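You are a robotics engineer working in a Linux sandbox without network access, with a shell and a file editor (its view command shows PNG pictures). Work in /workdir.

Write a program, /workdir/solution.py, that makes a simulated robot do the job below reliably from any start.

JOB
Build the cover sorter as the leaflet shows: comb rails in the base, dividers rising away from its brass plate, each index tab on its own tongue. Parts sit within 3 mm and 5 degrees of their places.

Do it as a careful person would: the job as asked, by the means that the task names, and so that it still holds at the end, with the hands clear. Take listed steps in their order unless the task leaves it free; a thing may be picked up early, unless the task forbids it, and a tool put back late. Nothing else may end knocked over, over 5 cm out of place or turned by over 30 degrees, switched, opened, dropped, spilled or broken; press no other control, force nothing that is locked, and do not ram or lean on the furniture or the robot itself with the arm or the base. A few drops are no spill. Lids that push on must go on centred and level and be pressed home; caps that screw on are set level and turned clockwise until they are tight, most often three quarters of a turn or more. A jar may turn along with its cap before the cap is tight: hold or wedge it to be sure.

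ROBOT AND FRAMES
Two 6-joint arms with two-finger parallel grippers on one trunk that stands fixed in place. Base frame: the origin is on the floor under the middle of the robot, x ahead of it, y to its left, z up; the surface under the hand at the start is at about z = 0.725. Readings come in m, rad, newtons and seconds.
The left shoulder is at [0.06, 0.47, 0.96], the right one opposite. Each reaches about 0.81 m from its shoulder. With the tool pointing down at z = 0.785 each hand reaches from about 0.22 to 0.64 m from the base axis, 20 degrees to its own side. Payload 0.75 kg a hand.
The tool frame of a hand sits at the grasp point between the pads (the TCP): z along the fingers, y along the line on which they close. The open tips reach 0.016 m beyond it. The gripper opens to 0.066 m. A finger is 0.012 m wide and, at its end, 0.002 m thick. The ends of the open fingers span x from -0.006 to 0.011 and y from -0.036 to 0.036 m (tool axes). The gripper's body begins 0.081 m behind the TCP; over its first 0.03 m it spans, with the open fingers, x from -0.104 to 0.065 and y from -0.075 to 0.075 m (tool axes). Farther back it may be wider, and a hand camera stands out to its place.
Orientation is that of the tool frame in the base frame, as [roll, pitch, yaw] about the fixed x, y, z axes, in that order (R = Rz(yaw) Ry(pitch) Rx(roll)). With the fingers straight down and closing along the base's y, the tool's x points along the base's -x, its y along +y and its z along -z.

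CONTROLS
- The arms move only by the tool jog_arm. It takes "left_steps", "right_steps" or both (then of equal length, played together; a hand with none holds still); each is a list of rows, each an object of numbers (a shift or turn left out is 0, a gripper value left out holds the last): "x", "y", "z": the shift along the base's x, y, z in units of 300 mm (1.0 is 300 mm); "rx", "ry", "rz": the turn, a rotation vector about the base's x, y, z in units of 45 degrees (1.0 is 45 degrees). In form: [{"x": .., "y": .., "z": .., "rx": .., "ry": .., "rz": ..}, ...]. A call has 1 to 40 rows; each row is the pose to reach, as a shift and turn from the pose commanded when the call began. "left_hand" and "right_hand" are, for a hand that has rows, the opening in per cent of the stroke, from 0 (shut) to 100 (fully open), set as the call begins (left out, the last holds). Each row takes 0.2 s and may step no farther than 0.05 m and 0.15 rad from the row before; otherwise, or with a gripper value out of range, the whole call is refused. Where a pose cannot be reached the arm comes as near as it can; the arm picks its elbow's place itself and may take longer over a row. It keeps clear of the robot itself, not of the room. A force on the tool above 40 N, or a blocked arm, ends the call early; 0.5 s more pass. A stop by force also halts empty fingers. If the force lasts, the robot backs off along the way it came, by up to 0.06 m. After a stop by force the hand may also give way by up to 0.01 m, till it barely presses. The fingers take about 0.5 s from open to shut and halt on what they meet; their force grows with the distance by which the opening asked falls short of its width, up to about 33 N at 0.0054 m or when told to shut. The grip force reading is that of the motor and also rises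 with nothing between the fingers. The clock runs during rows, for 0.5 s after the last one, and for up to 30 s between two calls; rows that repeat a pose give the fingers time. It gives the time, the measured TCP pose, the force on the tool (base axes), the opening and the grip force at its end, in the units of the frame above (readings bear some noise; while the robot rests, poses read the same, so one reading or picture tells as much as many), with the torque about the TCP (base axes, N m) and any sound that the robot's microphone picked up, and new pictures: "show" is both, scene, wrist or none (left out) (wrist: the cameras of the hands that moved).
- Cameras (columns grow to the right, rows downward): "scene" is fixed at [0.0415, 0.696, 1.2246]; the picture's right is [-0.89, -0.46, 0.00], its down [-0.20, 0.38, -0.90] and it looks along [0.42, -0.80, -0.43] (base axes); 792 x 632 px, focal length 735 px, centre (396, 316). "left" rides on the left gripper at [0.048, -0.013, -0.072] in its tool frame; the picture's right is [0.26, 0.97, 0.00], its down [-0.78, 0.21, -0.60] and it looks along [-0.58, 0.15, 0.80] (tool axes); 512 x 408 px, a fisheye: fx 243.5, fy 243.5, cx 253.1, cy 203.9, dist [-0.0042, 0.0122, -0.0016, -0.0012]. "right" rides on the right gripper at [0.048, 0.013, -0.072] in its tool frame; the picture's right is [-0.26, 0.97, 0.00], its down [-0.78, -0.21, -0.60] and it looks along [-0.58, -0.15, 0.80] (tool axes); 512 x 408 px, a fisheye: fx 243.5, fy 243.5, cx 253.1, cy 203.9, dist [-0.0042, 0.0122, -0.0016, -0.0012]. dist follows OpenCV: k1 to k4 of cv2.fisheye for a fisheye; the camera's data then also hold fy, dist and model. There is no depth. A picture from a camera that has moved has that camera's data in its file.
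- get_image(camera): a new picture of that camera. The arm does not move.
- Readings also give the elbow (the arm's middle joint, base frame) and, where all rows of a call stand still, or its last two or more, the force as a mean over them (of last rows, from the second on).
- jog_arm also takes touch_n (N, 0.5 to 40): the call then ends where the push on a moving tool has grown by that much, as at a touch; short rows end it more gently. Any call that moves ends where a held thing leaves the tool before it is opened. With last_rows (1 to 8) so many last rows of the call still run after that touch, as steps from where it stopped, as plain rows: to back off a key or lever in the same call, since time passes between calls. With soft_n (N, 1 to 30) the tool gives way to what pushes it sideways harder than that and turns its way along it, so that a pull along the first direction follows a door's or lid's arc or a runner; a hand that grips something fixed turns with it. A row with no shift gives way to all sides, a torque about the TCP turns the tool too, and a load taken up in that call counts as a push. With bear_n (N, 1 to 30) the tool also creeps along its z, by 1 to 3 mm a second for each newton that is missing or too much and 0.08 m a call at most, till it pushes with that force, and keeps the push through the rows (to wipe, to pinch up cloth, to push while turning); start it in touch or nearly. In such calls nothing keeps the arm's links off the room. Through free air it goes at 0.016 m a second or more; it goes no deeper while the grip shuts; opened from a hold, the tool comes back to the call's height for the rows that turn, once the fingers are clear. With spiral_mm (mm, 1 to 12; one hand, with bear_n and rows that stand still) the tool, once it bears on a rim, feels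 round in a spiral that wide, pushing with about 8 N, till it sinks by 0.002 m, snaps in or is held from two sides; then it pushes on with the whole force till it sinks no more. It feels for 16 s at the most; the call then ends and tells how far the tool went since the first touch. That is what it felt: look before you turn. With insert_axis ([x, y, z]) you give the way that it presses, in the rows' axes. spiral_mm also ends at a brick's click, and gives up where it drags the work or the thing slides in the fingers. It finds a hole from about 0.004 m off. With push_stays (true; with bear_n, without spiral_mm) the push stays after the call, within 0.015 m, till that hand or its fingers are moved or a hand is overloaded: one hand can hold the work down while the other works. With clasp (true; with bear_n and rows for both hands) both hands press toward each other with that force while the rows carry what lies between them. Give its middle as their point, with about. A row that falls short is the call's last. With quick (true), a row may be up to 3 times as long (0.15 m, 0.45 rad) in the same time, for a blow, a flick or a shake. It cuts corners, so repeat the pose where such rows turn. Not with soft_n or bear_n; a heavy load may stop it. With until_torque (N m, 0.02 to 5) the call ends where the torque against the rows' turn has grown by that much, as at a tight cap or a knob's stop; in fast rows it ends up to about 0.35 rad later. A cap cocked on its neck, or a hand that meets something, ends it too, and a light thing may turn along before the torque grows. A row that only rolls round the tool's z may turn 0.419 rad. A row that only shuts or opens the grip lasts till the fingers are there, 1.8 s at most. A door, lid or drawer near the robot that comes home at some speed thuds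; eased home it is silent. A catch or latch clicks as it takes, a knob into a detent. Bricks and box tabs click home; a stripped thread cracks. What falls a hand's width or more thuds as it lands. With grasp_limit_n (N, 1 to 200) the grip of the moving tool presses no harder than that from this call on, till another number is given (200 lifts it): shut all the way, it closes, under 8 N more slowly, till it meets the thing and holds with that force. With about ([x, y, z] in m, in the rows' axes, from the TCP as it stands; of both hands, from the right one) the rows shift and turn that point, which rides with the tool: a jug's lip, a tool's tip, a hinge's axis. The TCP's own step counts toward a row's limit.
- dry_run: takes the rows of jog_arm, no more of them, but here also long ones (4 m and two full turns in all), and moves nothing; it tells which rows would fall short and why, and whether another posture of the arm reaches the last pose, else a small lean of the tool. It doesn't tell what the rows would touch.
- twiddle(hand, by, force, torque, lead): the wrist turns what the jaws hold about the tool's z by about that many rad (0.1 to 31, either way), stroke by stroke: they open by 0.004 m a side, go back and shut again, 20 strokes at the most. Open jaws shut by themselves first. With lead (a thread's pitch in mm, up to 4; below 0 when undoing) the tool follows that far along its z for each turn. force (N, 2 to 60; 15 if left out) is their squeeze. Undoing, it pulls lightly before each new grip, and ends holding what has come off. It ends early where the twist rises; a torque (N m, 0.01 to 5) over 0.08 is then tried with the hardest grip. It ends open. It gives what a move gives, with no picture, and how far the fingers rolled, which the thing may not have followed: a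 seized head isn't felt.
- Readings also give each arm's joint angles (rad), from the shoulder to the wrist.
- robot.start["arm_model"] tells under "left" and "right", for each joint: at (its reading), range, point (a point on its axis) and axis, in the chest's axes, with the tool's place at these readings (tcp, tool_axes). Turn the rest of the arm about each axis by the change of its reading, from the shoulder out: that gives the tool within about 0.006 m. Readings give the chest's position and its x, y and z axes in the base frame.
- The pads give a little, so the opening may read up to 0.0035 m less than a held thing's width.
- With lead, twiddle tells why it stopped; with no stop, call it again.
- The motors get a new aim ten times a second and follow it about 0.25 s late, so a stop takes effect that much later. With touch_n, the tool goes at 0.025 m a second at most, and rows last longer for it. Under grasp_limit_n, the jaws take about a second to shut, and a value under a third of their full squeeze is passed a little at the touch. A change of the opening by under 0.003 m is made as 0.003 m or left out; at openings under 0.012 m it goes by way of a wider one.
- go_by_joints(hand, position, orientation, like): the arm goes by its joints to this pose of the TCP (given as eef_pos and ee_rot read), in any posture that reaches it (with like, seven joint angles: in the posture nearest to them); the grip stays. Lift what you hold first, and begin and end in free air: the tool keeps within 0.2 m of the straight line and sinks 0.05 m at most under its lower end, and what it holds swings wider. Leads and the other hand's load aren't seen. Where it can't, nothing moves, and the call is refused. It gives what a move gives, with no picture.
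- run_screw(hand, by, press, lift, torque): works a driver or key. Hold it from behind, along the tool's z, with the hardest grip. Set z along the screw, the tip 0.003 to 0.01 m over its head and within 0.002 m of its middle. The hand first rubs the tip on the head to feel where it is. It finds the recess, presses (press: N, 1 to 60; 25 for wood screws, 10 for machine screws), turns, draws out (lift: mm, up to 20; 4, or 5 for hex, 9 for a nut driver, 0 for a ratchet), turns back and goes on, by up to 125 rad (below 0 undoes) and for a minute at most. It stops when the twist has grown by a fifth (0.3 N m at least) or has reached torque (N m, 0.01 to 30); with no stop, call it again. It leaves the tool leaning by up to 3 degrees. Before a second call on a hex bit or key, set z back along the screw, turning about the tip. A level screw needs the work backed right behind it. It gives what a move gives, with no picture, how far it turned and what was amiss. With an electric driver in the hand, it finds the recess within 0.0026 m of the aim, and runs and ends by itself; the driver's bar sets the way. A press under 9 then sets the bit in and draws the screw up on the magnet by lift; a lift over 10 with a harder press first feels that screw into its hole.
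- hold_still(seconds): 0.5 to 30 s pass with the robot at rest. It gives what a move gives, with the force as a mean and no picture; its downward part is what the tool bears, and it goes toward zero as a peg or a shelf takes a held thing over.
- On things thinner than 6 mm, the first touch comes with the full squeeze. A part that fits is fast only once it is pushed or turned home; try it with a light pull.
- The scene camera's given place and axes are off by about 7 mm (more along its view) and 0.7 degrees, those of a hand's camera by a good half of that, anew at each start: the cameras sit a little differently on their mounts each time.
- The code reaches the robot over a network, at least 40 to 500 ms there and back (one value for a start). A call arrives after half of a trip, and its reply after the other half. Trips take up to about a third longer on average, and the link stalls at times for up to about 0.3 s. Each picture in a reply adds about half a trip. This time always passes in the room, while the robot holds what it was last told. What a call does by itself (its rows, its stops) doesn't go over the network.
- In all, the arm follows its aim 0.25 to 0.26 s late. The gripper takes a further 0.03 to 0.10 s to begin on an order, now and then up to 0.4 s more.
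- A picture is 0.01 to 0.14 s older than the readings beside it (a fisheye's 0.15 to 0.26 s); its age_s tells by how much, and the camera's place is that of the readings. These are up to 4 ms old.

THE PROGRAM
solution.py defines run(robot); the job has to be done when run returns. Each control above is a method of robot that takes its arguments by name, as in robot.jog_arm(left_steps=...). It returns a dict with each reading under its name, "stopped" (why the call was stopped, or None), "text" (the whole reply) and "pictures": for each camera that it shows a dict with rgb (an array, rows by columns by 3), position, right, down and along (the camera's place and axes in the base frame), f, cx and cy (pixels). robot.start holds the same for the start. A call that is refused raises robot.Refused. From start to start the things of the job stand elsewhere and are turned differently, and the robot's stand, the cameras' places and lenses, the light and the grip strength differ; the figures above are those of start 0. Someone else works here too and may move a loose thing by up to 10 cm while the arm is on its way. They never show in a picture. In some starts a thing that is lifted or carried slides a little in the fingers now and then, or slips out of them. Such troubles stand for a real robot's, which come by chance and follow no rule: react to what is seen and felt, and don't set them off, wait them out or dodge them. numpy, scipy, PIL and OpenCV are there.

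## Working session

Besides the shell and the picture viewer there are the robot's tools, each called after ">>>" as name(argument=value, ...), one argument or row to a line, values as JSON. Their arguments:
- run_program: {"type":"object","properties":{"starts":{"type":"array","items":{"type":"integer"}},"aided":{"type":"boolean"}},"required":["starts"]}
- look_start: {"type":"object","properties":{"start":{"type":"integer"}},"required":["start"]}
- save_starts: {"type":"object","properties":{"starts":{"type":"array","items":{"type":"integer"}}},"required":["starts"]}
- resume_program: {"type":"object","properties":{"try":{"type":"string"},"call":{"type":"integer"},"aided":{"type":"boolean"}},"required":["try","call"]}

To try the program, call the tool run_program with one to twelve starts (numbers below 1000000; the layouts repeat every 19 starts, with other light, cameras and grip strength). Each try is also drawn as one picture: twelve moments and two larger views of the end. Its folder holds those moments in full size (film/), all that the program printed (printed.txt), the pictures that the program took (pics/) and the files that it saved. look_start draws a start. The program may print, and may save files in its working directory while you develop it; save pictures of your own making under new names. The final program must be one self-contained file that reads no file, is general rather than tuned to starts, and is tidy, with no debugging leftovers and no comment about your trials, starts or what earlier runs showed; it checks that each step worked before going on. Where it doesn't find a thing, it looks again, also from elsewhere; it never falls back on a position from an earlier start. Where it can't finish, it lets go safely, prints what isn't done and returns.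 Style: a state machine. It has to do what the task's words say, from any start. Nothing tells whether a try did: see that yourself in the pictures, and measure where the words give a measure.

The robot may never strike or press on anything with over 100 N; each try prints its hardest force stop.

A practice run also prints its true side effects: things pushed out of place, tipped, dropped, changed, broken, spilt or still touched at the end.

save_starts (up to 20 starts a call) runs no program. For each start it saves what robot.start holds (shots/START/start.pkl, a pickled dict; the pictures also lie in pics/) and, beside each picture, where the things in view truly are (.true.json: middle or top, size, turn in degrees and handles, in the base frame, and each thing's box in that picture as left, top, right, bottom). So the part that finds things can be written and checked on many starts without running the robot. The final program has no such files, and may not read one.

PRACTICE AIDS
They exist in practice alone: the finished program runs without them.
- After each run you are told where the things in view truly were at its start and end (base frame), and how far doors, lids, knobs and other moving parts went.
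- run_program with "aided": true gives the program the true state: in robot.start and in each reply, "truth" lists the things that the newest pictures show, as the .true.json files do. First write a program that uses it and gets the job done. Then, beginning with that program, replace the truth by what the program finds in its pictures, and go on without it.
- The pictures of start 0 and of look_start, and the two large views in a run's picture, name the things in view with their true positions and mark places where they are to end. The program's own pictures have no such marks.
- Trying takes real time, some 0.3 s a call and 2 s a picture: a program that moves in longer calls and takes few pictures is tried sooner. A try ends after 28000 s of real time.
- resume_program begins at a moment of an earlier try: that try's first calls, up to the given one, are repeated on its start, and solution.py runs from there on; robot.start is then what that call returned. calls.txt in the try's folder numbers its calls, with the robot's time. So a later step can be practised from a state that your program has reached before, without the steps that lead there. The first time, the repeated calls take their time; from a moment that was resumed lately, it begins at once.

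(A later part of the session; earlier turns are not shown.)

```bash
cd /workdir && cat src/e_motion.py src/f_finding.py
```

```text
# --------------------------------------------------------------------------------------
# Motion. A joint rests within a band round its aim; the aim is led by that much.
# --------------------------------------------------------------------------------------
SAG_UNLOADED = np.array([0, 0.005, 0, 0, -0.001, 0])
SAG_PER_LOAD = np.array([0, 0.0024, 0.0017, 0, 0.009, 0])
BAND_UNLOADED = np.array([0.0022, 0.0056, 0.003, 0.0025, 0.003, 0.0025])
BAND_PER_LOAD = np.array([0, 0.0018, 0.001, 0, 0.003, 0])
LONGEST_SPAN = 0.602
JOINT_STEPS = np.array([0.05, 0.055, 0.08, 0.12, 0.11, 0.13])


class Drive:
    """Moves one arm through jog_arm and keeps track of what was commanded."""

    def __init__(self, robot, arm, listener):
        self.robot, self.arm, self.listener = robot, arm, listener
        self.command = arm.forward(arm.joints)
        self.in_step = False
        self.trim = np.zeros((2, 6))
        self.last_run = np.zeros(6)

    def aim(self):
        return self.arm.solve(self.command)

    def band(self, joints):
        """The leads with which the joints slide backward and forward."""
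        loads = self.arm.loads(joints)
        sag, width = SAG_UNLOADED + SAG_PER_LOAD * loads, BAND_UNLOADED + BAND_PER_LOAD * np.abs(loads)
        return self.trim[0] - sag - width, self.trim[1] - sag + width

    def get_in_step(self):
        """Make the commanded pose a known one; only in free air."""
        target = self.arm.forward(self.arm.joints + np.mean(self.band(self.arm.joints), axis=0))
        like = np.insert(self.arm.joints * self.arm.signs, 2, 0)
        self.listener(self.robot.go_by_joints(
            hand=self.arm.name, position=target[:3, 3].tolist(), like=like.tolist(),
            orientation=Rotation.from_matrix(target[:3, :3]).as_euler("xyz").tolist()))
        self.command, self.in_step = target, True

    def send(self, aims, hold=1, opening=None, show=None):
        """Command these joint vectors one after the other. Returns the reply of the last call."""
        poses, last = [], self.command
        for target in self.arm.forward(np.array(aims)):
            wrist = self.arm.wrist(target)
            target[:3, 3] -= wrist * max(0, 1 - LONGEST_SPAN / np.linalg.norm(wrist))
            poses += between(last, target, 0.045, 0.14)
            last = target
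        poses += [last] * hold
        while poses:
            count = next((k for k, target in enumerate(poses[:40]) if turn_between(self.command, target) > 2.8), 40)
            batch, poses = poses[:count], poses[count:]
            arguments = {self.arm.name + "_steps": [self._row(target) for target in batch]}
            if opening is not None:
                arguments[self.arm.name + "_hand"] = float(np.clip(100 * opening / FULL_OPENING, 0, 100))
            if show and not poses:
                arguments["show"] = show
            reply = self.robot.jog_arm(**arguments)
            self.command = batch[-1]
            self.listener(reply)
            if reply["stopped"] or "out of reach" in reply["text"]:
                self.command, self.in_step = self.arm.forward(self.arm.joints), False
                break
        return reply

    def _row(self, target):
        shift = (target[:3, 3] - self.command[:3, 3]) / 0.3
        turn = rotation_vector(target[:3, :3] @ self.command[:3, :3].T) / (np.pi / 4)
        return dict(zip(("x", "y", "z", "rx", "ry", "rz"), np.r_[shift, turn].tolist()))

    def follow(self, path, steady=False, **options):
        """Lead the joints along a path of readings.

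        A steady move carries on with the leads that the last one left, so pushes add up;
        any other starts afresh, and learns from where the joints come to rest.
        """
        first, last, aims, run = self.arm.joints, self.arm.joints, [], np.zeros(6)
        backward, forward = self.band(last)
        share = (self.aim() - last - backward) / (forward - backward)
        least, most = 0, 1
        if steady:
            least = np.where(self.last_run < -0.001, share, np.minimum(0, share))
            most = np.where(self.last_run > 0.001, share, np.maximum(1, share))
        for joints in path:
            step, last = joints - last, joints
            run = np.where(step * run < 0, 0, run) + step
            share = np.clip(share + step / 0.003, np.minimum(least, most), np.maximum(least, most))
            backward, forward = self.band(joints)
            aims.append(joints + backward + share * (forward - backward))
        reply = self.send(aims, **options)
        self.last_run = np.where((self.arm.joints - first) * run > 0, self.arm.joints - first, 0)
        if self.in_step and not steady:
            miss = np.clip(last - self.arm.joints, -0.006, 0.006)
            self.trim += 0.15 * miss * np.array([run < -0.015, run > 0.015])
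        return reply

    def back_off(self, shift, **options):
        """Shift the tool, whether or not the commanded pose is known."""
        self.send([self.arm.solve(pose(shift) @ self.command)], **options)

    def relax(self, **options):
        """Aim at where the arm is, so that it presses on nothing."""
        self.last_run = np.zeros(6)
        return self.send([self.arm.joints + np.mean(self.band(self.arm.joints), axis=0)], **options)


# --------------------------------------------------------------------------------------
# Finding things: templates are slid and turned over a grid that covers the table
# --------------------------------------------------------------------------------------
CELL = 0.003
GRID = np.dstack(np.meshgrid(np.arange(0.12, 0.84, CELL), np.arange(-0.57, 0.63, CELL), indexing="ij"))


def grid_at(height):
    return np.dstack([GRID, np.full(GRID.shape[:2], TABLE_Z + height)])


def grid_lookup(values, points):
    cells = np.rint((points[..., :2] - GRID[0, 0]) / CELL).astype(int)
    return values[np.clip(cells[..., 0], 0, len(GRID) - 1), np.clip(cells[..., 1], 0, GRID.shape[1] - 1)]


class Template:
    """Points on the top edges of a thing that stands on the table, and groups of points of known colour."""

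    def __init__(self, placed_shapes, spacing, probes, blur):
        edges = []
        for shape, local in placed_shapes:
            on_top = (shape.normals_a[:, 2] > 0.9) & (shape.strides >= spacing)
            on_top &= shape.points[:, 2] > shape.bounds[1, 2] - 0.011
            edges.append(np.c_[transform(local, shape.points[on_top]), shape.directions[on_top] @ local[:3, :3].T])
        edges = np.concatenate(edges)
        self.edges = [(edge[:3], np.arctan2(edge[4], edge[3])) for edge in edges]
        self.probes, self.blur = probes, blur
        self.room = 0.8 * placed_shapes[0][0].bounds[1, :2].min()


class Overview:
    """Some pictures, laid over the grid at any height; where known things stand, nothing else is sought."""

    UNSEEN = 0.3

    def __init__(self, pictures, known=()):
        self.pictures, self.known = pictures, known
        self.room = np.min([np.ones(GRID.shape[:2])] + [
            body.shape.distance(transform(inverse(body.pose()), grid_at(0.015)), 0.1) for body in known], axis=0)
        self.maps = {}

    def _blend(self, height, fits):
        """The mean over the pictures, the sharper ones counting more, of some measures of the cells' pixels."""
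        points, total, weight = grid_at(height), 0.01 * self.UNSEEN, np.full(GRID.shape[:2], 0.01)
        for picture in self.pictures:
            pixels, seen = picture.view(points, self.known)
            along_x, along_y = np.gradient(pixels, axis=(0, 1))
            sharpness = np.abs(along_x[..., 0] * along_y[..., 1] - along_x[..., 1] * along_y[..., 0])
            seen &= sharpness > 0.8
            values = fits(picture, pixels[seen], along_x[seen], along_y[seen])
            layers = np.zeros((len(values), *seen.shape), np.float32)
            layers[:, seen] = values * sharpness[seen]
            total, weight = total + layers, weight + seen * sharpness
        return (total / weight).astype(np.float32)

    def colour_map(self, height, colour):
        key = (round(height, 3), colour)
        if key not in self.maps:
            self.maps[key] = self._blend(key[0], lambda picture, pixels, *_: [picture.likeness(colour, pixels)])[0]
        return self.maps[key]

    def edge_map(self, height, angle, blur):
        """How well each cell fits an edge that runs at about this angle."""
        def fits(picture, pixels, along_x, along_y):
            tangents = [np.cos(turn) * along_x + np.sin(turn) * along_y for turn in np.arange(8) * np.pi / 8]
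            return [np.exp(-0.5 * (picture.edge_distance(pixels, tangent[:, ::-1] * (-1, 1)) / blur) ** 2) for tangent in tangents]

        key = (round(height, 3), blur)
        if key not in self.maps:
            self.maps[key] = self._blend(key[0], fits)
        return self.maps[key][int(np.rint(angle * 8 / np.pi)) % 8]

    def match(self, template, yaws, count):
        """The best few places of a template, each with its score from 0 to 1."""
        rows, columns = GRID.shape[:2]
        scores = np.zeros((len(yaws), rows, columns), np.float32)
        for score, yaw in zip(scores, yaws):
            turn = rotation(EZ * yaw)
            edges = [(point, self.edge_map(point[2], angle + yaw, template.blur)) for point, angle in template.edges]
            colours = [[(point, self.colour_map(point[2], colour)) for point in points] for colour, points in template.probes.items()]
            score += self.room > template.room
            for group in [edges] + colours:
                total = np.zeros_like(score)
                for point, values in group:
                    i, j = np.rint((turn @ point)[:2] / CELL).astype(int)
                    total[max(0, -i):rows - max(0, i), max(0, -j):columns - max(0, j)] += \
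                        values[max(0, i):rows - max(0, -i), max(0, j):columns - max(0, -j)]
                score *= total / len(group)
        found = []
        for _ in range(count):
            k, i, j = np.unravel_index(scores.argmax(), scores.shape)
            found.append((scores[k, i, j] ** (1 / (1 + len(template.probes))), upright(*GRID[i, j], TABLE_Z, yaws[k])))
            scores[np.abs(wrap(yaws - yaws[k])) < 0.5, max(0, i - 4):i + 5, max(0, j - 4):j + 5] = 0
        return found


def piece_template(placed_shapes, colour):
    """A board, with the plates of a colour that stand in it."""
    (board, _), *plates = placed_shapes
    tops = [transform(local, (x, 0, shape.boxes[0, 1, 2])) for shape, local in plates for x in (np.arange(6) - 2.5) * SLOT_PITCH]
    bare = [(x, y, 1) * board.bounds[1] for x in (-0.7, 0, 0.7) for y in (-0.8, 0, 0.8)]
    return Template(placed_shapes, 0.016, {colour: tops or bare}, 3.0)


def tab_template(shape, colour):
    top = [(x, 0, TAB_SIZE[2]) for x in (-0.012, -0.006, 0, 0.006, 0.012)]
    around = [(0.03 * np.cos(angle), 0.022 * np.sin(angle), 0) for angle in np.arange(8) * np.pi / 4]
    return Template([(shape, np.eye(4))], 0.004, {colour: top, "table": around}, 1.5)


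class Tabletop:
    """What pictures tell of the table apart from the kit: its front edge, free room and clutter.

    Clutter is taken to be the taller the broader it is. White is sunlit table, unless it adjoins broad clutter.
    """

    def __init__(self, pictures, solids):
        points = grid_at(0.0)
        seen, green, white, plain = np.zeros((4, *GRID.shape[:2]))
        for picture in pictures:
            pixels, in_view = picture.view(points, solids)
            in_view &= np.linalg.norm(points - picture.eye[:3, 3], axis=2) < 0.62
            colours = picture.lookup(picture.smooth, pixels)
            bleached = (colours.min(axis=2) > GLARE - 35) & (colours[..., 1] < colours[..., ::2].max(axis=2) + 4)
            seen += in_view
            green += in_view & ~bleached & (picture.likeness("table", pixels) > 0.3)
            white += in_view & bleached
            plain += in_view & (picture.lookup(picture.edge_distances().min(axis=0), pixels) > 2.5)
        green, bare, plain, seen = green > 0.4 * seen, green + white > 0.4 * seen, plain > 0.4 * seen, seen > 0
        self.edge = GRID[np.argmax(green.sum(axis=1) > 0.3 * green.sum(axis=1).max()), 0, 0]
        under_kit = np.any([body.shape.distance(transform(inverse(body.pose()), points), 0.02) < 0.02
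                            for body in solids], axis=0)
        on_table = GRID[..., 0] > self.edge + 0.01
        clutter, rough, other = (cv2.morphologyEx((seen & on_table & ~under_kit & ~kind).astype(np.uint8), cv2.MORPH_OPEN, square(4))
                                 for kind in (bare, plain, green))
        broad = cv2.morphologyEx(cv2.morphologyEx(clutter, cv2.MORPH_CLOSE, square(15)), cv2.MORPH_OPEN, square(12))
        clutter |= other & cv2.dilate(broad, square(41))
        inside = CELL * cv2.distanceTransform(cv2.morphologyEx(clutter, cv2.MORPH_CLOSE, square(9)), cv2.DIST_L2, 3)
        heights = cv2.dilate(np.where(inside > 0, np.minimum(0.02 + 2 * inside, 0.28), 0), square(5))
        behind_tall_things = np.maximum.accumulate(heights * (heights > 0.14), axis=0)
        self.heights = TABLE_Z + np.maximum(heights, behind_tall_things)
        free = on_table & (seen | under_kit) & (clutter | rough == 0)
        self.room = CELL * cv2.distanceTransform(free.astype(np.uint8), cv2.DIST_L2, 3)


# --------------------------------------------------------------------------------------
# Finding a part that has fallen: many poses are tried on what the known things leave unexplained
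# --------------------------------------------------------------------------------------
LEVELS = TABLE_Z + np.array((0, BASE_SIZE[2], RAIL_RACK_SIZE[2], DIVIDER_RACK_SIZE[2]))


class Remainder:
    """A picture without the edges of the known things, with how far off those things are."""

    def __init__(self, picture, known, colour):
        self.picture, self.usable = copy(picture), picture.usable
        pixels = np.dstack(np.meshgrid(np.arange(picture.width), np.arange(picture.height)))
        rays, explained = picture.rays(pixels.reshape(-1, 2)), np.zeros_like(picture.usable)
        self.colour, self.depth = picture.likeness(colour, pixels), np.full(explained.shape, np.inf)
        for body in known:
            eye = inverse(body.pose()) @ picture.eye
            self.depth = np.minimum(self.depth, body.shape.depth(eye[:3, 3], rays @ eye[:3, :3].T).reshape(explained.shape))
            on_edges, seen = picture.view(transform(body.pose(), body.shape.points), known)
            explained[tuple(np.rint(on_edges[seen]).astype(int).T[::-1])] = 1
        self.picture.leave_out(explained, 1)

    def _view(self, seen_from, points, *normals):
        """For each pose, the pixels of a shape's points, and how squarely their faces are seen."""
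        placed = transform_by_each(seen_from, points)
        pixels, distances = self.picture.project(placed), np.linalg.norm(placed, axis=2)
        facing = np.max([-(placed * (normal @ np.swapaxes(seen_from[:, :3, :3], 1, 2))).sum(axis=2) for normal in normals], axis=0)
        in_front = (distances < self.picture.lookup(self.depth, pixels) + 0.004) & (self.picture.lookup(self.usable, pixels) > 0)
        return pixels, in_front * np.maximum(facing, 0) / distances

    def support(self, shape, poses, blur):
        """How much of a shape's edges and colour the picture bears out at each pose, less what it does not."""
        seen_from, some = inverse(self.picture.eye) @ poses, shape.strides >= np.ptp(shape.points[:, 0]) / 14
        pixels, seen = self._view(seen_from, shape.points[some], shape.normals_a[some], shape.normals_b[some])
        further = self.picture.project(transform_by_each(seen_from, shape.points[some] + 0.001 * shape.directions[some]))
        fit = np.exp(-0.5 * (self.picture.edge_distance(pixels, (further - pixels)[..., ::-1] * (-1, 1)) / blur) ** 2)
        edges = ((fit - 0.4) * (seen > 0) * self.picture.lookup(self.picture.usable, pixels)).mean(axis=1)
        points, normals = shape.face_points()
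        areas = np.abs(normals) @ (1 / np.ptp(shape.bounds, axis=0))
        pixels, seen = self._view(seen_from, points, normals)
        return edges + 0.5 * ((self.picture.lookup(self.colour, pixels) - 0.4) * seen) @ areas / areas.sum()


def tumbled(shape, pivot, point, shifts, yaws, rolls, levels):
    """Poses of a shape that is rolled about its length and turned, with a pivot near a point, and rests on a level."""
    poses = np.tile(np.eye(4), (len(yaws), 1, 1))
    poses[:, :3, :3] = axis_rotation(2, yaws) @ axis_rotation(0, rolls)
    poses[:, :3, 3] = point + (axis_rotation(2, yaws) @ shifts[..., None])[..., 0] - poses[:, :3, :3] @ pivot
    poses[:, 2, 3] += levels - transform_by_each(poses, shape.corners())[..., 2].min(axis=1)
    return poses


def likeliest_poses(shape, poses, remainders, known, random):
    """From many guesses, the few poses that fit best, clear of the table and the known things."""
    middle, sizes = shape.bounds.mean(axis=0), np.ptp(shape.bounds, axis=0)
    levers = np.r_[np.ones(3), np.sqrt(sizes @ sizes - sizes ** 2) / 2]
    outline = shape.points[shape.strides >= sizes[0] / 14]
    for blur in 7 * 0.8 ** np.arange(10):
        scores = np.mean([remainder.support(shape, poses, blur) for remainder in remainders], axis=0)
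        placed = transform_by_each(poses, outline)
        gaps = np.min([placed[..., 2] - TABLE_Z] + [body.shape.distance(transform(inverse(body.pose()), placed), 0.002)
                                                    for body in known], axis=0)
        poses = poses[np.argsort(-scores + 0.5 * (gaps < -0.001).mean(axis=1))]
        reach, best = transform_by_each(poses[:600], shape.corners()), []
        for k in range(len(reach)):
            if len(best) < 80 and (np.abs(reach[best] - reach[k]).max(axis=(1, 2)) > 0.0012 * blur).all():
                best.append(k)
        poses = poses[best]
        steps = random.standard_normal((len(poses) * 20, 6)) * 0.0006 * blur / levers
        poses = np.r_[poses, np.repeat(poses, 20, axis=0) @ pose(middle) @ np.array([nudge(step) for step in steps]) @ pose(-middle)]
    return poses[:3]


def settled(shape, place):
    """A pose with the lowest face flat on the nearest level."""
    up = place[2, :3]
    normal = place[:3, np.abs(up).argmax()] * np.sign(up[np.abs(up).argmax()])
    middle = pose(transform(place, shape.bounds.mean(axis=0)))
    place = middle @ pose(turn=Rotation.align_vectors([EZ], [normal])[0].as_matrix()) @ inverse(middle) @ place
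    gaps = LEVELS - transform(place, shape.corners())[:, 2].min()
    return pose(EZ * gaps[np.abs(gaps).argmin()]) @ place
```

```bash
cd /workdir && cat src/g_planning.py src/h_kit.py
```

```text
# --------------------------------------------------------------------------------------
# Planning: grips, places, and ways through free air
# --------------------------------------------------------------------------------------
PAD = np.array((0.0035, 0, 0.006))
TAKING_GAP, LEAVING_GAP = 0.014, 0.008
STAND_OFF, HOVER = 0.05, 0.022
LIP_DEPTH = 0.0055
AMPLE = 0.02
EASY, REGRIP = 3.0, 1.5
TRUNK_FRONT = 0.13
EITHER_WAY = (np.eye(4), upright(0, 0, 0, np.pi))


class Grips:
    """Tool poses in a part's frame, each with the width between the pads and a cost.

    A skewed grip is taken with the tool turned about the upright; the part swivels as the jaws shut.
    """

    def __init__(self, rows):
        self.tools, self.widths, self.costs, skews = (np.array(column) for column in zip(*rows))
        self.takes = np.array([upright(0, 0, 0, skew) for skew in skews]) @ self.tools
        self.openings = self.widths + TAKING_GAP + 0.014 * (skews != 0)
        self.costs += (skews != 0) + (skews / 0.35) ** 2


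def pads_at(point, heading, lean):
    return tool_pose(point, heading, np.radians(lean)) @ pose(-PAD)


def plate_grips(top, thickness):
    return Grips([(pads_at((x, 0, top - 0.009), heading, lean), thickness, (x / 0.05) ** 2 + ((lean - 20) / 40) ** 2, 0.0)
                  for x, heading, lean in product((np.arange(6) - 2.5) * SLOT_PITCH, (0, np.pi), range(-45, 46, 5))])


def tab_grips():
    """By its faces or by its ends."""
    point = (0, 0, TAB_SIZE[2] - 0.009)
    by_faces = [(pads_at(point, heading, lean), TAB_SIZE[1], (lean / 35) ** 2, skew)
                for heading, lean, skew in product((0, np.pi), range(-55, 56, 5), (0, -0.25, 0.25, -0.5, 0.5))
                if not skew or abs(lean) >= 30]
    by_ends = [(pads_at(point, heading, lean), TAB_SIZE[0], 0.3 + (lean / 35) ** 2, 0.0)
               for heading, lean in product((-np.pi / 2, np.pi / 2), range(-55, 56, 5))]
    return Grips(by_faces + by_ends)


def lip_grips():
    """The base is pinched by the lip between a groove and its side."""
    inner, outer, rows = GROOVE_X + GROOVE_WIDTH / 2, BASE_SIZE[0] / 2, []
    for x, y, heading, lean in product((-1, 1), np.linspace(-0.08, 0.08, 9), (-np.pi / 2, np.pi / 2), range(-40, 41, 10)):
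        tool = pads_at((x * (inner + outer) / 2, y, 0), heading, lean)
        tool[2, 3] += BASE_SIZE[2] - LIP_DEPTH - transform(tool, FINGER_PIECES[0][:4])[:, 2].min()
        rows.append((tool, outer - inner, (lean / 25) ** 2 + (y / 0.08) ** 2, 0.0))
    grips = Grips(rows)
    grips.openings = grips.widths + 0.0045
    return grips


class Place:
    """Where a part may rest. It first engages 'depth' above that, and is lined up by two supports if given."""

    def __init__(self, parent, local, depth=0.0, supports=(), either_way=True):
        self.parent, self.local, self.depth, self.supports = parent, local, depth, supports
        self.turns = EITHER_WAY if either_way else EITHER_WAY[:1]

    def targets(self, rest):
        return [(self, turn, rest) for turn in self.turns]

    def nominal(self):
        return self.local if self.parent is None else self.parent.pose() @ self.local

    def pose(self):
        if not self.supports:
            return self.nominal()
        left, right = (transform(body.pose(), point) for body, point in self.supports)
        return upright(*(left + right)[:2] / 2, self.nominal()[2, 3], np.arctan2(*(right - left)[1::-1]))


class Move:
    """One hand takes a part with a grip and brings it to a place, maybe half turned."""

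    def __init__(self, cost, hand, grip, place, turn):
        self.cost, self.hand, self.grip, self.place, self.turn = cost, hand, grip, place, turn

    def goal(self):
        return self.place.pose() @ self.turn


def shortfall(margin, ample):
    """A cost that grows as a margin shrinks, and is infinite without one."""
    return np.where(margin < 0, np.inf, np.clip(1 - margin / ample, 0, 1) ** 2)


class Planner:
    def __init__(self, world):
        self.world = world
        self.tabletop = None

    def obstacles(self, without=()):
        return [(body.shape, body.pose()) for body in self.world.solids() if body not in without]

    def clearance(self, tools, points, obstacles):
        """For each tool pose, the least room to spare round points that ride on the tool."""
        placed, room = transform_by_each(tools, points[:, :3]), points[:, 3]
        floor = TABLE_Z if self.tabletop is None else grid_lookup(self.tabletop.heights, placed)
        spare = np.minimum(placed[..., 2] - floor, placed[..., 0] - TRUNK_FRONT + room) - room
        within = AMPLE + room.max()
        low, high = placed.min(axis=(0, 1)) - within, placed.max(axis=(0, 1)) + within
        for shape, place in obstacles:
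            reach = np.linalg.norm(np.abs(shape.bounds).max(axis=0))
            if (place[:3, 3] > low - reach).all() and (place[:3, 3] < high + reach).all():
                spare = np.minimum(spare, shape.distance(transform(inverse(place), placed), within) - room)
        return np.minimum(spare.min(axis=1), AMPLE)

    def tool_costs(self, hand, tools, openings, rise, obstacles):
        """What each tool pose costs, with the open hand's way in and out and the lift."""
        stages = np.array([tools, tools @ pose(-EZ * STAND_OFF / 2), tools @ pose(-EZ * STAND_OFF), pose(EZ * rise) @ tools])
        joints = hand.joints_for(stages)
        costs = shortfall(hand.arm.leeway(joints).min(axis=0), 0.25)
        costs[np.ptp(joints, axis=0).max(axis=1) > 0.9] = np.inf
        for opening in np.unique(openings):
            chosen = np.isfinite(costs) & (openings == opening)
            if chosen.any():
                spare = self.clearance(stages[:, chosen].reshape(-1, 4, 4), hand_points(opening), obstacles)
                costs[chosen] += 2 * shortfall(spare.reshape(len(stages), -1).min(axis=0) + 0.001, 0.008)
        return costs

    def taking_costs(self, part, place, rise, obstacles):
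        grips = part.grips
        return {hand: grips.costs + self.tool_costs(hand, place @ grips.takes, grips.openings, rise, obstacles)
                for hand in self.world.hands.values()}

    def best_move(self, part, taking, targets, obstacles):
        """The cheapest move to one of the targets, each a place, a turn and what is left to pay from there."""
        best = Move(np.inf, None, None, None, None)
        for (place, turn, rest), (hand, costs) in product(targets, taking.items()):
            if rest + costs.min() < best.cost:
                total = rest + costs
                open_to = total < best.cost
                total[open_to] += self.tool_costs(hand, place.pose() @ turn @ part.grips.tools[open_to],
                                                  part.grips.widths[open_to] + LEAVING_GAP, place.depth + HOVER, obstacles)
                if total.min() < best.cost:
                    best = Move(total.min(), hand, total.argmin(), place, turn)
        return best

    def move_from(self, part, place, depth, targets, obstacles):
        return self.best_move(part, self.taking_costs(part, place, depth + HOVER, obstacles), targets, obstacles)

    def next_move(self, part, places, free_seats, spots):
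        """The move that takes a part to one of the places, or to a seat or spot where it can be gripped anew."""
        obstacles = self.obstacles([part.body])
        taking = self.taking_costs(part, part.body.pose(), part.place.depth + HOVER, obstacles)
        targets = [target for place in places for target in place.targets(0.0)]
        best = self.best_move(part, taking, targets, obstacles)
        if best.cost > EASY:
            targets += [(seat, turn, REGRIP + self.move_from(part, seat.pose() @ turn, seat.depth, targets, obstacles).cost)
                        for seat in free_seats for turn in EITHER_WAY]
            best = self.best_move(part, taking, targets, obstacles)
        for spot in spots:
            if best.cost < EASY + REGRIP:
                break
            move = self.best_move(part, taking, spot.targets(REGRIP), obstacles)
            if move.cost < best.cost:
                move.cost += self.move_from(part, spot.pose(), 0.0, targets, obstacles).cost
                best = min(best, move, key=lambda option: option.cost)
        return best

    def spots(self, obstacles, count=5):
        """Places on the bare table, in easy reach of the left hand and well apart from everything."""
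        points = grid_at(0.015)[::5, ::5].reshape(-1, 3)
        room = grid_lookup(self.tabletop.room, points) + 0.015
        for shape, place in obstacles:
            tall = max(0.0, place[2, 3] + shape.bounds[1, 2] - TABLE_Z - 0.06)
            flat = transform(inverse(place), points) * (1, 1, 0) + EZ * shape.bounds[1, 2] / 2
            room = np.minimum(room, shape.distance(flat, 0.2) - tall)
        merit = np.minimum(room, 0.07) - 0.15 * np.linalg.norm(points[:, :2] - (0.42, 0.33), axis=1)
        merit[room < 0.035] = -np.inf
        spots = []
        while np.isfinite(merit.max()) and len(spots) < 4 * count:
            point = points[merit.argmax()]
            spots += [Place(None, upright(*point[:2], TABLE_Z, yaw)) for yaw in np.arange(4) * np.pi / 4]
            merit[np.linalg.norm(points - point, axis=1) < 0.06] = -np.inf
        return spots

    def viewpoint(self, hands, point, direction, distance=0.22):
        """A hand and a pose from which its camera sees a point, as nearly as may be from a direction."""
        count, random, obstacles = 1500, self.world.random, self.obstacles()
        away = direction / np.linalg.norm(direction) + 0.45 * random.standard_normal((count, 3))
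        away[:, 2] = np.abs(away[:, 2])
        away /= np.linalg.norm(away, axis=1, keepdims=True)
        apart = distance * random.uniform(0.85, 1.5, count)
        across = np.cross(away, random.standard_normal((count, 3)))
        across /= np.linalg.norm(across, axis=1, keepdims=True)
        tools = np.tile(np.eye(4), (count, 1, 1))
        tools[:, :3, :3] = np.stack([np.cross(across, -away), across, -away], axis=2) @ axis_rotation(1, 0.17)
        wish = np.arccos(np.clip(away @ direction / np.linalg.norm(direction), -1, 1)) + 0.5 * apart / distance
        best = (np.inf, None, None)
        for hand in hands:
            tools[:, :3, 3] = point + apart[:, None] * away - tools[:, :3, :3] @ hand.camera.local[:3, 3]
            joints = hand.joints_for(tools)
            costs = wish + 0.3 * shortfall(hand.arm.leeway(joints), 0.25) + 0.03 * np.abs(joints - hand.arm.joints).max(axis=1)
            chosen = np.argsort(costs)[:150]
            costs = costs[chosen] + shortfall(self.clearance(tools[chosen], hand_points(FULL_OPENING), obstacles) - 0.015, 0.005)
            for shape, place in obstacles:
                into = inverse(place)
                costs += 2 * shape.hides(transform(into, point), transform(into, point + apart[chosen, None] * away[chosen]))
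            if costs.min() < best[0]:
                best = (costs.min(), hand, tools[chosen[costs.argmin()]].copy())
        return best[1:]

    def route(self, hand, goal, points, obstacles):
        """Joint vectors that lead to a goal, raised on the way as far as it takes, and the room along them."""
        def raised(joints, rise):
            tool = pose(EZ * rise) @ hand.arm.forward(joints)
            wrist = hand.arm.wrist(tool)
            allowed = np.sqrt(max(0.58 ** 2 - wrist[2] ** 2, 0.04))
            tool[:2, 3] -= wrist[:2] * max(0, 1 - allowed / np.linalg.norm(wrist[:2]))
            solved = hand.arm.solve(tool)
            fit = hand.arm.leeway(solved) > -0.04 and np.abs(solved - joints)[3:].max() < 1.2
            return solved if fit else np.r_[solved[:3], joints[3:]]

        start, best = hand.arm.joints, (-np.inf, None)
        ends = self.clearance(hand.poses_at(np.array([start, goal])), points, obstacles)
        for rises in sorted(product((0, 0.05, 0.1, 0.16, 0.23), repeat=2), key=sum):
            corners = [start] + [raised(joints, rise) for joints, rise in zip((start, goal), rises) if rise] + [goal]
            samples = np.concatenate([np.linspace(a, b, 2 + int(np.abs((b - a) / JOINT_STEPS).max() * 2))
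                                      for a, b in zip(corners, corners[1:])])
            tools = hand.poses_at(samples)
            to_ends = np.linalg.norm(tools[:, None, :3, 3] - tools[[0, -1], :3, 3], axis=2)
            wanted = np.minimum(AMPLE, (ends + 0.25 * to_ends).min(axis=1))
            lack = np.minimum(self.clearance(tools, points, obstacles) - wanted, room_to_stand(hand.arm.forward(samples))).min()
            best = max(best, (lack - 0.01 * sum(rises), corners[1:]), key=lambda option: option[0])
            if lack > -0.002:
                break
        return best[1], best[0]


# --------------------------------------------------------------------------------------
# The kit in the world: its parts, where they are, and where they belong
# --------------------------------------------------------------------------------------
SHIFT_ALLOWED, TURN_ALLOWED = 0.003, np.radians(5)
IN_RACK = (0.001, 0.001, 0.0003, 0.008, 0.001, 0.004)


class Part:
    """A part enters its place with two feet, 'span' apart; 'play' is how loosely it then sits."""

    def __init__(self, body, grips, home, span, play, colour=None):
        self.body, self.grips, self.home, self.span, self.play, self.colour = body, grips, home, span, play, colour
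        self.place = None


class Kit:
    def __init__(self, world):
        self.world = world
        self.base = self._body("base", base_shape())
        self.rail_rack = self._body("rail rack", block_shape(RAIL_RACK_SIZE))
        self.divider_rack = self._body("divider rack", block_shape(DIVIDER_RACK_SIZE))
        self.board = Part(self.base, lip_grips(), None, 0.0, None)
        self.rails = [self._rail(side) for side in (-1, 1)]
        self.dividers = [self._divider(rank) for rank in range(7)]
        self.tabs = [self._tab(rank) for rank in range(1, 7)]
        for k, rail in enumerate(self.rails):
            self._pack(rail, self.rail_rack, (k - 0.5) * RAIL_RACK_PITCH)
        for k, rank in enumerate(RACK_ORDER):
            self._pack(self.dividers[rank], self.divider_rack, (k - 3) * DIVIDER_RACK_PITCH)

    def _pack(self, part, rack, across):
        self.rest(part, Place(rack, pose((0, across, RACK_FLOOR)), rack.shape.bounds[1, 2] - RACK_FLOOR), IN_RACK)

    def _body(self, name, shape):
        return self.world.add(name, shape, np.eye(4), None, np.full(6, 0.001))

    def _rail(self, side):
        home = Place(self.base, upright(side * GROOVE_X, 0, BASE_SIZE[2] - GROOVE_DEPTH, np.pi / 2), GROOVE_DEPTH)
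        return Part(self._body("comb rail", rail_shape()), plate_grips(RAIL_SIZE[2], RAIL_SIZE[1]), home,
                    RAIL_SIZE[0], (0.0004, 0.0004, 0.0002, 0.015, 0.001, 0.003))

    def _divider(self, rank):
        along = (rank - 3) * SLOT_PITCH
        slots = [(rail.body, (along, 0, RAIL_SIZE[2] - SLOT_DEPTH)) for rail in self.rails]
        home = Place(self.base, pose((0, along, BASE_SIZE[2])), 2 * SLOT_DEPTH, slots, either_way=TONGUE_X[rank] is None)
        return Part(self._body(f"divider {rank + 1}", divider_shape(rank)), plate_grips(DIVIDER_HEIGHTS[rank], DIVIDER_THICKNESS),
                    home, 2 * GROOVE_X, (0.0008, 0.0008, 0.0003, 0.015, 0.001, 0.004))

    def _tab(self, rank):
        home = Place(self.dividers[rank].body, pose((TONGUE_X[rank], 0, DIVIDER_HEIGHTS[rank])), TONGUE_HEIGHT)
        return Part(self._body(f"{TAB_COLOURS[rank]} tab", block_shape(TAB_SIZE)), tab_grips(), home,
                    0.0, (0.0004, 0.0004, 0.0003, 0.02, 0.01, 0.03), TAB_COLOURS[rank])

    def in_order(self):
        """The leaflet's order: rails, dividers from the back, the three back tabs, the three front tabs.

        The rail farther from the left arm goes first, so that the other groove is free to hand it over in.
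        """
        rails = sorted(self.rails, key=lambda rail: rail.home.pose()[1, 3])
        return rails + self.dividers[::-1] + self.tabs[3:] + self.tabs[:3]

    def rest(self, part, place, spreads, turn=EITHER_WAY[0]):
        """A part stands in a place; only a divider that waits there may be told from its half turn."""
        part.place, part.body.present = place, True
        self.world.put(part.body, place.local @ turn if part in self.dividers[1:] else place.local, place.parent, spreads)

    def sits(self, part):
        """Whether a part, as last seen, is at home."""
        if part.place is not part.home:
            return False
        middle = pose(part.body.shape.bounds.mean(axis=0))
        offs = [inverse(part.home.local @ turn @ middle) @ part.body.local @ middle for turn in part.home.turns]
        return any(np.linalg.norm(off[:3, 3]) < SHIFT_ALLOWED and turn_between(off, np.eye(4)) < TURN_ALLOWED for off in offs)

    def template(self, board):
        """What a rack or the base looks like from above, with the plates that are in it."""
        for plates, colour in ((self.dividers, "plywood"), (self.rails, "cherry")):
            inside = [(part.body.shape, part.body.local) for part in plates if part.body.parent is board]
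            if inside:
                return piece_template([(board.shape, np.eye(4))] + inside, colour)
        return piece_template([(board.shape, np.eye(4))], "walnut")

    def free_seats(self, part):
        """The empty seats of a part's fellows, in which it can be handed from one arm to the other."""
        fellows = next(group for group in (self.rails, self.dividers, self.tabs) if part in group)
        taken = [fellow.place for fellow in fellows] + [part.home]
        return [fellow.home for fellow in fellows if fellow.home not in taken]

    def built(self, base):
        """The shapes of the base with its rails and dividers, were it to stand at this pose."""
        return [(self.base.shape, base)] + [(part.body.shape, base @ part.home.local) for part in self.rails + self.dividers]


def choose_site(kit, planner):
    """The pose, within a straight slide, at which the arms can best reach all the base's seats."""
    here, outline = kit.base.pose(), kit.base.shape.points[kit.base.shape.strides >= 0.008]
    outline = outline[(outline[:, 2] > BASE_SIZE[2] - 0.001) & (np.abs(outline[:, :2]).max(axis=1) > 0.104)]
    sites = np.array([upright(here[0, 3] - ahead, here[1, 3] + aside, TABLE_Z, yaw_of(here) + turn)
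                      for ahead in np.arange(0, 0.25, 0.015) for aside in np.arange(-6, 7) * 0.012
                      for turn in np.arange(-2, 3) * 0.1])
    front = transform_by_each(sites, outline)[..., 0].min(axis=1)
    sites = sites[front > min(planner.tabletop.edge, transform(here, outline)[:, 0].min() - 0.001)]
    obstacles = planner.obstacles([kit.base] + [tab.body for tab in kit.tabs])
    points = np.c_[outline, np.zeros(len(outline))]
    room_here = planner.clearance(here[None], points, obstacles)[0]
    for share in (0.25, 0.5, 0.75, 1.0):
        room = planner.clearance(here + share * (sites - here), points, obstacles)
        sites, room = sites[room > min(0.008, room_here - 0.001)], room[room > min(0.008, room_here - 0.001)]

    def reach(hand, part, places):
        tools = places[:, None] @ part.grips.tools
        return shortfall(hand.arm.leeway(hand.arm.solve(tools), tools) - 0.04, 0.25)

    def easiest(hand, part, local, extra=0.0):
        return (part.grips.costs + extra + reach(hand, part, sites @ local)).min(axis=1)

    left, right = planner.world.hands["left"], planner.world.hands["right"]
    costs = shortfall(room, AMPLE)
    for part in kit.dividers:
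        from_rack = reach(right, part, part.body.pose()[None])
        costs += 0.5 * np.min([np.minimum(12, easiest(right, part, part.home.local @ turn, from_rack)) for turn in part.home.turns], axis=0)
    tab_homes = [kit.dividers[rank].home.local @ kit.tabs[rank - 1].home.local for rank in (1, 6)]
    for part, homes in ((kit.rails[0], [rail.home.local for rail in kit.rails]), (kit.tabs[0], tab_homes)):
        by_left, by_right = ([easiest(hand, part, home) for home in homes] for hand in (left, right))
        handed_over = REGRIP + np.min(by_left, axis=0) + np.sum(by_right, axis=0)
        costs += np.minimum(50, np.min(by_left, axis=0) + np.minimum(np.max(by_left, axis=0), handed_over))
    slide = np.linalg.norm(sites[:, :2, 3] - here[:2, 3], axis=1) + 0.2 * np.linalg.norm(sites[:, :2, 0] - here[:2, 0], axis=1)
    return sites[np.argmin(costs + 3 * slide + 0.6 * (slide > 0.001))]


def tab_in_the_way(kit, planner, tab, site):
    """Whether a tab stands where the base will slide, or would be hard to take beside the built sorter."""
    here, place = kit.base.pose(), tab.body.pose()
    corners = transform(place, tab.body.shape.points)
    if any(kit.base.shape.distance(transform(inverse(step), corners), 0.02).min() < 0.015
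           for step in between(here, site, 0.01, 0.05)):
        return True
    now = planner.obstacles([tab.body])
    later = planner.obstacles([tab.body, kit.base]) + kit.built(site)
    before, after = (min(costs.min() for costs in planner.taking_costs(tab, place, HOVER, obstacles).values())
                     for obstacles in (now, later))
    return after > before + 0.5


def move_aside(kit, planner, tab, site):
    """The move that takes a tab to a spot clear of the base's way and of the built sorter."""
    now = planner.obstacles([tab.body])
    way = [(kit.base.shape, step) for step in between(kit.base.pose(), site, 0.03, 0.1)]
    on_base = [Place(kit.base, upright(0, 0, BASE_SIZE[2], yaw)) for yaw in np.arange(4) * np.pi / 4]
    return planner.next_move(tab, planner.spots(now + way + kit.built(site), 2), on_base, [])
```

```bash
cd /workdir && cat src/i_station.py src/j_scout.py
```

```text
# --------------------------------------------------------------------------------------
# The robot: its hands move, look, take and let go, and the world keeps up with them
# --------------------------------------------------------------------------------------
PARKED = {"left": tool_pose((0.29, 0.38, 1.03), np.pi), "right": tool_pose((0.33, -0.39, 1.05), np.pi)}
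FINGER_SPREAD = (0.0002, 0.0002, 0.0002, 0.001, 0.001, 0.001)
SLIP_SPREAD = (0.0005, 0, 0.0005, 0, 0.005, 0)
IN_HAND = (0.003, 0.0002, 0.004, 0.002, 0.04, 0.002)
IN_SEAT = (0.002, 0.001, 0.002, 0.02, 0.015, 0.005)
LEANING = (0.0005, 0.0003, 0.0005, 0.02, 0.002, 0.002)
NUDGED = on_table(0.002, 0.015)
SEEING_RANGE = 0.5


class Trouble(Exception):
    """A step did not work out; maybe a body was lost from sight."""

    def __init__(self, text, lost=None):
        super().__init__(text)
        self.lost = lost


class Shot:
    """A camera's picture; a hand's comes with the readings at which it was taken."""

    def __init__(self, camera, data):
        self.camera, self.hand, self.picture = camera, camera.parent, Picture(data)
        self.joints = self.hand and self.hand.arm.joints

    def placed(self):
        """The picture, with its camera where it is now thought to have been."""
        self.picture.eye = self.hand.poses_at(self.joints) @ self.camera.local if self.hand else self.camera.local
        return self.picture


class Station:
    def __init__(self, robot):
        self.robot = robot
        self.world = World({name: Arm(name, robot.start) for name in PARKED})
        self.planner = Planner(self.world)
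        self.hands = list(self.world.hands.values())
        self.reply = robot.start
        for hand in self.hands:
            mount = inverse(hand.arm.forward(hand.joints)) @ Picture(robot.start["pictures"][hand.name]).given_pose
            hand.camera = self.world.add("camera", None, mount, hand, MOUNT_SPREAD)
            hand.fingers = self.world.add("fingers", None, np.eye(4), hand, FINGER_SPREAD)
            hand.drive = Drive(robot, hand.arm, self.listen)
        self.scene = self.world.add("camera", None, Picture(robot.start["pictures"]["scene"]).given_pose, None, TRIPOD_SPREAD)

    def listen(self, reply):
        self.reply = reply
        for hand in self.hands:
            hand.arm.read(reply)
        self.world.take_readings()

    def held_by(self, hand):
        return [body for body in self.world.solids() if body.parent is hand]

    def follow(self, hand, path, **options):
        if not hand.drive.in_step:
            hand.drive.get_in_step()
        reply = hand.drive.follow(path, **options)
        if self.held_by(hand) and hand.arm.opening < 0.002:
            raise Trouble(f"the {self.held_by(hand)[0].name} has slipped out of the fingers")
        if not hand.drive.in_step:
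            raise Trouble(f"the {hand.name} arm was stopped ({reply['stopped'] or 'out of reach'})")

    def guide(self, hand, tool, step=0.008, **options):
        """Move the tool along a straight line."""
        self.follow(hand, hand.joints_for(np.array(between(hand.pose(), tool, step, 0.05))), **options)

    def travel(self, hand, tool, **options):
        """Move the tool, and what it holds, over everything that is in the way."""
        held = self.held_by(hand)
        points = [hand_points(max(hand.arm.opening, options.get("opening", 0)))]
        for body in held:
            outline = transform(body.local, body.shape.points[body.shape.strides >= 0.004])
            points.append(np.c_[outline, np.full(len(outline), 0.002)])
        corners, room = self.planner.route(hand, hand.joints_for(tool), np.concatenate(points), self.planner.obstacles(held))
        if room < -AMPLE:
            raise Trouble(f"the {hand.name} hand has no free way")
        path = [hand.arm.joints]
        for corner in corners:
            start = path[-1]
            shares = np.linspace(0, 1, 3 + int(1.3 * np.abs((corner - start) / JOINT_STEPS).max()))[1:]
            path += [start + (corner - start) * share * share * (3 - 2 * share) for share in shares]
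        self.follow(hand, path[1:], **options)

    def park(self, hand):
        if np.linalg.norm(hand.pose()[:3, 3] - PARKED[hand.name][:3, 3]) > 0.04:
            self.travel(hand, PARKED[hand.name])

    def make_way_for(self, hand):
        for other in self.hands:
            if other is not hand:
                self.park(other)

    def _take(self, name, camera):
        data = (self.reply.get("pictures") or {}).get(name)
        return Shot(camera, data or self.robot.get_image(camera=name)["pictures"][name])

    def shoot(self, hand, show="wrist"):
        """Take a picture at rest; the empty fingers in it tell how the camera sits."""
        if not hand.drive.in_step:
            hand.drive.get_in_step()
        hand.drive.send([hand.drive.aim()], hold=0, show=show)
        shot = self._take(hand.name, hand.camera)
        if not self.held_by(hand):
            hand.fingers.shape = finger_shape(hand.arm.opening)
            self.world.observe([(shot.picture, hand.camera)], [hand.fingers])
        shot.picture.blot([transform(inverse(hand.camera.local), piece) for piece in finger_pieces(hand.arm.opening)], 4)
        return shot

    def shoot_scene(self):
        shot = self._take("scene", self.scene)
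        shot.picture.blot([transform(inverse(self.scene.local), piece) for hand in self.hands for piece in hand.pieces()], 4)
        self.world.loosen(self.scene, np.full(6, 1e-4))
        return shot

    @contextmanager
    def back_at(self, shot):
        """For a while, the world's arm stands as it did for a shot."""
        arm = (shot.hand or self.hands[0]).arm
        now, arm.joints = arm.joints, shot.joints if shot.hand else arm.joints
        self.world.take_readings()
        yield
        arm.joints = now
        self.world.take_readings()

    def study(self, shots, bodies, doubts=None, least=0.5):
        """Learn where some bodies are from a shot, new or old, and maybe the scene camera's of that moment."""
        with self.back_at(shots[0]):
            return self.world.observe([(shot.picture, shot.camera) for shot in shots], bodies, doubts, least)

    def nearby(self, shot):
        eye = shot.placed().eye[:3, 3]
        return [body for body in self.world.solids() if np.linalg.norm(body.pose()[:3, 3] - eye) < SEEING_RANGE]

    def look(self, hand, needed=None, doubts=None):
        """Learn from new pictures. What is needed or in doubt is also sought a little way off; the first has to be seen."""
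        shot, needed = self.shoot(hand, "both"), needed or {}
        for body in self.held_by(hand):
            self.world.loosen(body, SLIP_SPREAD)
        report = self.study([shot, self.shoot_scene()], self.nearby(shot), {**(doubts or {}), **needed})
        for body in needed:
            if report[body][0] < (0.3 if body.parent is hand else 0.5):
                raise Trouble(f"the {body.name} is not where it should be", body)
        return shot


# --------------------------------------------------------------------------------------
# Scouting: pictures from above, and the kit found in them
# --------------------------------------------------------------------------------------
# Where each hand looks from: x, y, z, and the heading and lean of the tool in degrees.
LOOKOUTS = {
    "left": ((0.34, 0.06, 1.04, 180, -8), (0.27, 0.12, 1.02, 180, 5), (0.42, 0.16, 1.03, 180, -20),
             (0.48, 0.32, 1.03, 180, -20), (0.38, 0.36, 1.03, 180, -5)),
    "right": ((0.36, -0.10, 1.06, 180, -8), (0.38, -0.26, 1.08, 180, -8), (0.42, -0.26, 1.08, 90, 0)),
}
GOOD_FIT = 0.62
BRASS_HALF_WIDTH = 0.035


class Scout:
    def __init__(self, station, kit):
        self.station, self.world, self.kit = station, station.world, kit
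        self.shots = []
        self.rounds = 0

    def survey(self):
        """Take new pictures of the table, each round from somewhat other places."""
        self.shots = []
        for hand in self.station.hands:
            if self.station.held_by(hand):
                continue
            self.station.make_way_for(hand)
            for *place, heading, lean in LOOKOUTS[hand.name]:
                x, y, turn = self.world.random.uniform(-1, 1, 3) * min(self.rounds, 1)
                tool = tool_pose(place + 0.03 * np.array((x, y, 0)), np.radians(heading + 25 * turn), np.radians(lean))
                if hand.arm.leeway(hand.arm.solve(tool)) > 0:
                    self.station.travel(hand, tool, opening=FULL_OPENING)
                    self.shots.append(self.station.shoot(hand))
        self.rounds += 1

    def look_closer(self, point, direction):
        """Add a near shot of a point, from about this direction."""
        station = self.station
        hand, tool = station.planner.viewpoint(station.hands, point, direction)
        if hand is not None:
            station.make_way_for(hand)
            station.travel(hand, tool)
            self.shots.append(station.look(hand))

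    def _best_shots(self, body, count):
        """The shots that show the most of a body's edges."""
        def shown(shot):
            picture = shot.placed()
            pixels, seen = picture.view(transform(body.pose(), body.shape.points[::8]))
            return seen.sum() / np.linalg.norm(body.pose()[:3, 3] - picture.eye[:3, 3])

        return sorted(self.shots, key=shown, reverse=True)[:count]

    def review(self, bodies):
        """What has been found tells more exactly from where each picture was taken."""
        for shot in self._best_shots(bodies[0], len(self.shots)):
            self.station.study([shot], [body for body in self.station.nearby(shot) if body.root() in bodies])

    def _fit(self, body, shots, doubt=None):
        """The share of the edges of a body, and of what rides on it, that these shots bear out."""
        shares, counts = np.array([self.station.study([shot], [], {body: doubt}, 0.4)[body] for shot in shots]).T
        return shares @ counts / max(counts.sum(), 1)

    def _still_there(self, body):
        return body.present and self._settle(body, [partial(self._fit, body, self._best_shots(body, 3), NUDGED)])

    def _settle(self, body, trials):
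        """Keep the best of some trials, each of which sets a body down and returns how well it fits."""
        before, was_present, best = self.world.snapshot(), body.present, (GOOD_FIT, None)
        body.present = True
        for trial in trials:
            best = max(best, (trial(), self.world.snapshot()), key=lambda outcome: outcome[0])
            self.world.restore(before)
        self.world.restore(best[1] or before)
        body.present = was_present or best[1] is not None
        return best[1] is not None

    def _try_at(self, body, place, spreads):
        self.world.put(body, place, None, spreads)
        return self._fit(body, self._best_shots(body, 3))

    def _try_base_in(self, shot, place):
        """The place is trusted as the camera saw it, wherever that camera truly was."""
        base = self.kit.base
        with self.station.back_at(shot):
            self.world.put(base, inverse(shot.picture.eye) @ place, shot.camera, (0.012, 0.012, 0.04, 0.1, 0.1, 0.06))
            self.world.attach(base, None)
        self.world.impose(base, None, upright(*base.pose()[:2, 3], TABLE_Z, yaw_of(base.pose())), on_table(1, 1))
        return self._fit(base, [shot] + [other for other in self._best_shots(base, 3) if other is not shot][:2])

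    def find_base(self):
        """A base that was known before is taken to have turned by less than a quarter turn."""
        base, found = self.kit.base, []
        if not self._still_there(base):
            template, yaws = self.kit.template(base), yaw_of(base.pose()) + np.arange(-np.pi / 2, np.pi / 2, 0.05)
            for shot in self.shots:
                found += [(score, shot, place) for score, place in Overview([shot.placed()]).match(template, yaws, 2)]
            found.sort(key=lambda match: -match[0])
            if not self._settle(base, [partial(self._try_base_in, shot, place) for _, shot, place in found[:5]]):
                return False
        self.review([base])
        return True

    def _brass(self, side):
        """The evidence that the middle of the base's front or back is yellower than its flanks."""
        along = np.linspace(-0.09, 0.09, 61)
        middle, flanks = np.abs(along) < BRASS_HALF_WIDTH - 0.006, np.abs(along) > BRASS_HALF_WIDTH + 0.007
        face = np.array([(x, side * (BASE_SIZE[1] / 2 + 0.001), z) for z in (0.006, 0.012) for x in along])
        evidence = 0.0
        for shot in self.shots:
            picture = shot.placed()
            pixels, seen = picture.view(transform(self.kit.base.pose(), face), self.world.solids())
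            on_plate, beside = seen & np.tile(middle, 2), seen & np.tile(flanks, 2)
            if on_plate.sum() > 10 and beside.sum() > 10:
                run, rise = pixels[31] - pixels[29], pixels[91] - pixels[30]
                expected = min(0.26, 0.07 + 0.1 * abs(np.linalg.det((run, rise))) / np.linalg.norm(run))
                yellow = picture.lookup(picture.tints(), pixels) @ (-0.55, -1)
                evidence += (np.median(yellow[on_plate]) - np.median(yellow[beside]) - expected / 2) * expected / 0.055 ** 2
        return evidence

    def find_front(self):
        """Turn the base's frame so that the brass plate is at its front; look closer till that is plain."""
        base, looks = self.kit.base, Counter()
        while True:
            evidence = {side: self._brass(side) for side in (-1, 1)}
            if abs(evidence[-1] - evidence[1]) > 10 or sum(looks.values()) == 4:
                break
            side = min(evidence, key=lambda side: (looks[side], side * base.pose()[0, 1]))
            looks[side] += 1
            self.look_closer(transform(base.pose(), (0, side * (BASE_SIZE[1] / 2 + 0.002), BASE_SIZE[2] / 2)),
                             base.pose()[:3, :3] @ (0, side, 0.9))
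        if evidence[1] > evidence[-1]:
            self.world.turn_frame(base, EITHER_WAY[1])
        return abs(evidence[-1] - evidence[1]) > 4

    def _overview(self, sought):
        return Overview([shot.placed() for shot in self.shots], [body for body in self.world.solids() if not body.rides_on(sought)])

    def find_rack(self, rack):
        if self._still_there(rack):
            return True
        matches = self._overview(rack).match(self.kit.template(rack), np.arange(0, 2 * np.pi, 0.05), 8)
        return self._settle(rack, [partial(self._try_at, rack, place, on_table(0.005, 0.04)) for _, place in matches])

    def _colour_of(self, body):
        """The colour that a block's faces clearly show, if any."""
        points, normals = body.shape.face_points()
        votes = Counter()
        for shot in self._best_shots(body, 3):
            picture, placed = shot.placed(), transform(body.pose(), points)
            pixels, seen = picture.view(placed, self.world.solids())
            to_eye = transform(inverse(body.pose()), picture.eye[:3, 3]) - points
            weights = seen * np.maximum(0, (to_eye * normals).sum(axis=1)) / np.linalg.norm(to_eye, axis=1) ** 3
            votes.update({colour: weights @ picture.likeness(colour, pixels) for colour in ("table", *TAB_COLOURS[1:])})
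        (colour, most), (_, second) = votes.most_common(2)
        return colour if most > 1.15 * second else None

    def _try_tab_at(self, tab, place):
        return self._try_at(tab.body, place, on_table(0.003, 0.15)) * (self._colour_of(tab.body) == tab.colour)

    def _tab_matches(self, tab):
        matches = self._overview(tab.body).match(tab_template(tab.body.shape, tab.colour), np.arange(0, np.pi, 0.15), 6)
        return [place for score, place in matches if score > matches[0][0] - 0.2]

    def find_tab(self, tab, closer=False):
        """If told to, look closer, from all round, at what is most like the tab."""
        if self._still_there(tab.body):
            return True
        if closer:
            point = transform(self._tab_matches(tab)[0], EZ * TAB_SIZE[2] / 2)
            for angle in self.world.random.uniform(0, np.pi) + np.arange(3) * 2 * np.pi / 3:
                self.look_closer(point, np.array((np.cos(angle), np.sin(angle), 1.2)))
        found = self._settle(tab.body, [partial(self._try_tab_at, tab, place) for place in self._tab_matches(tab)])
        if found:
            tab.place = Place(None, tab.body.pose())
        return found

    def _try_in(self, part, place, turn):
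        self.kit.rest(part, place, IN_SEAT, turn)
        return self._fit(part.body, self._best_shots(part.body, 3), IN_SEAT)

    def find_in(self, part, place):
        """A part that left the fingers may have dropped into a seat."""
        self.world.put(part.body, place.local, place.parent, IN_SEAT)
        found = self._settle(part.body, [partial(self._try_in, part, place, turn) for turn in EITHER_WAY])
        part.place, part.body.present = place if found else None, found
        return found
```

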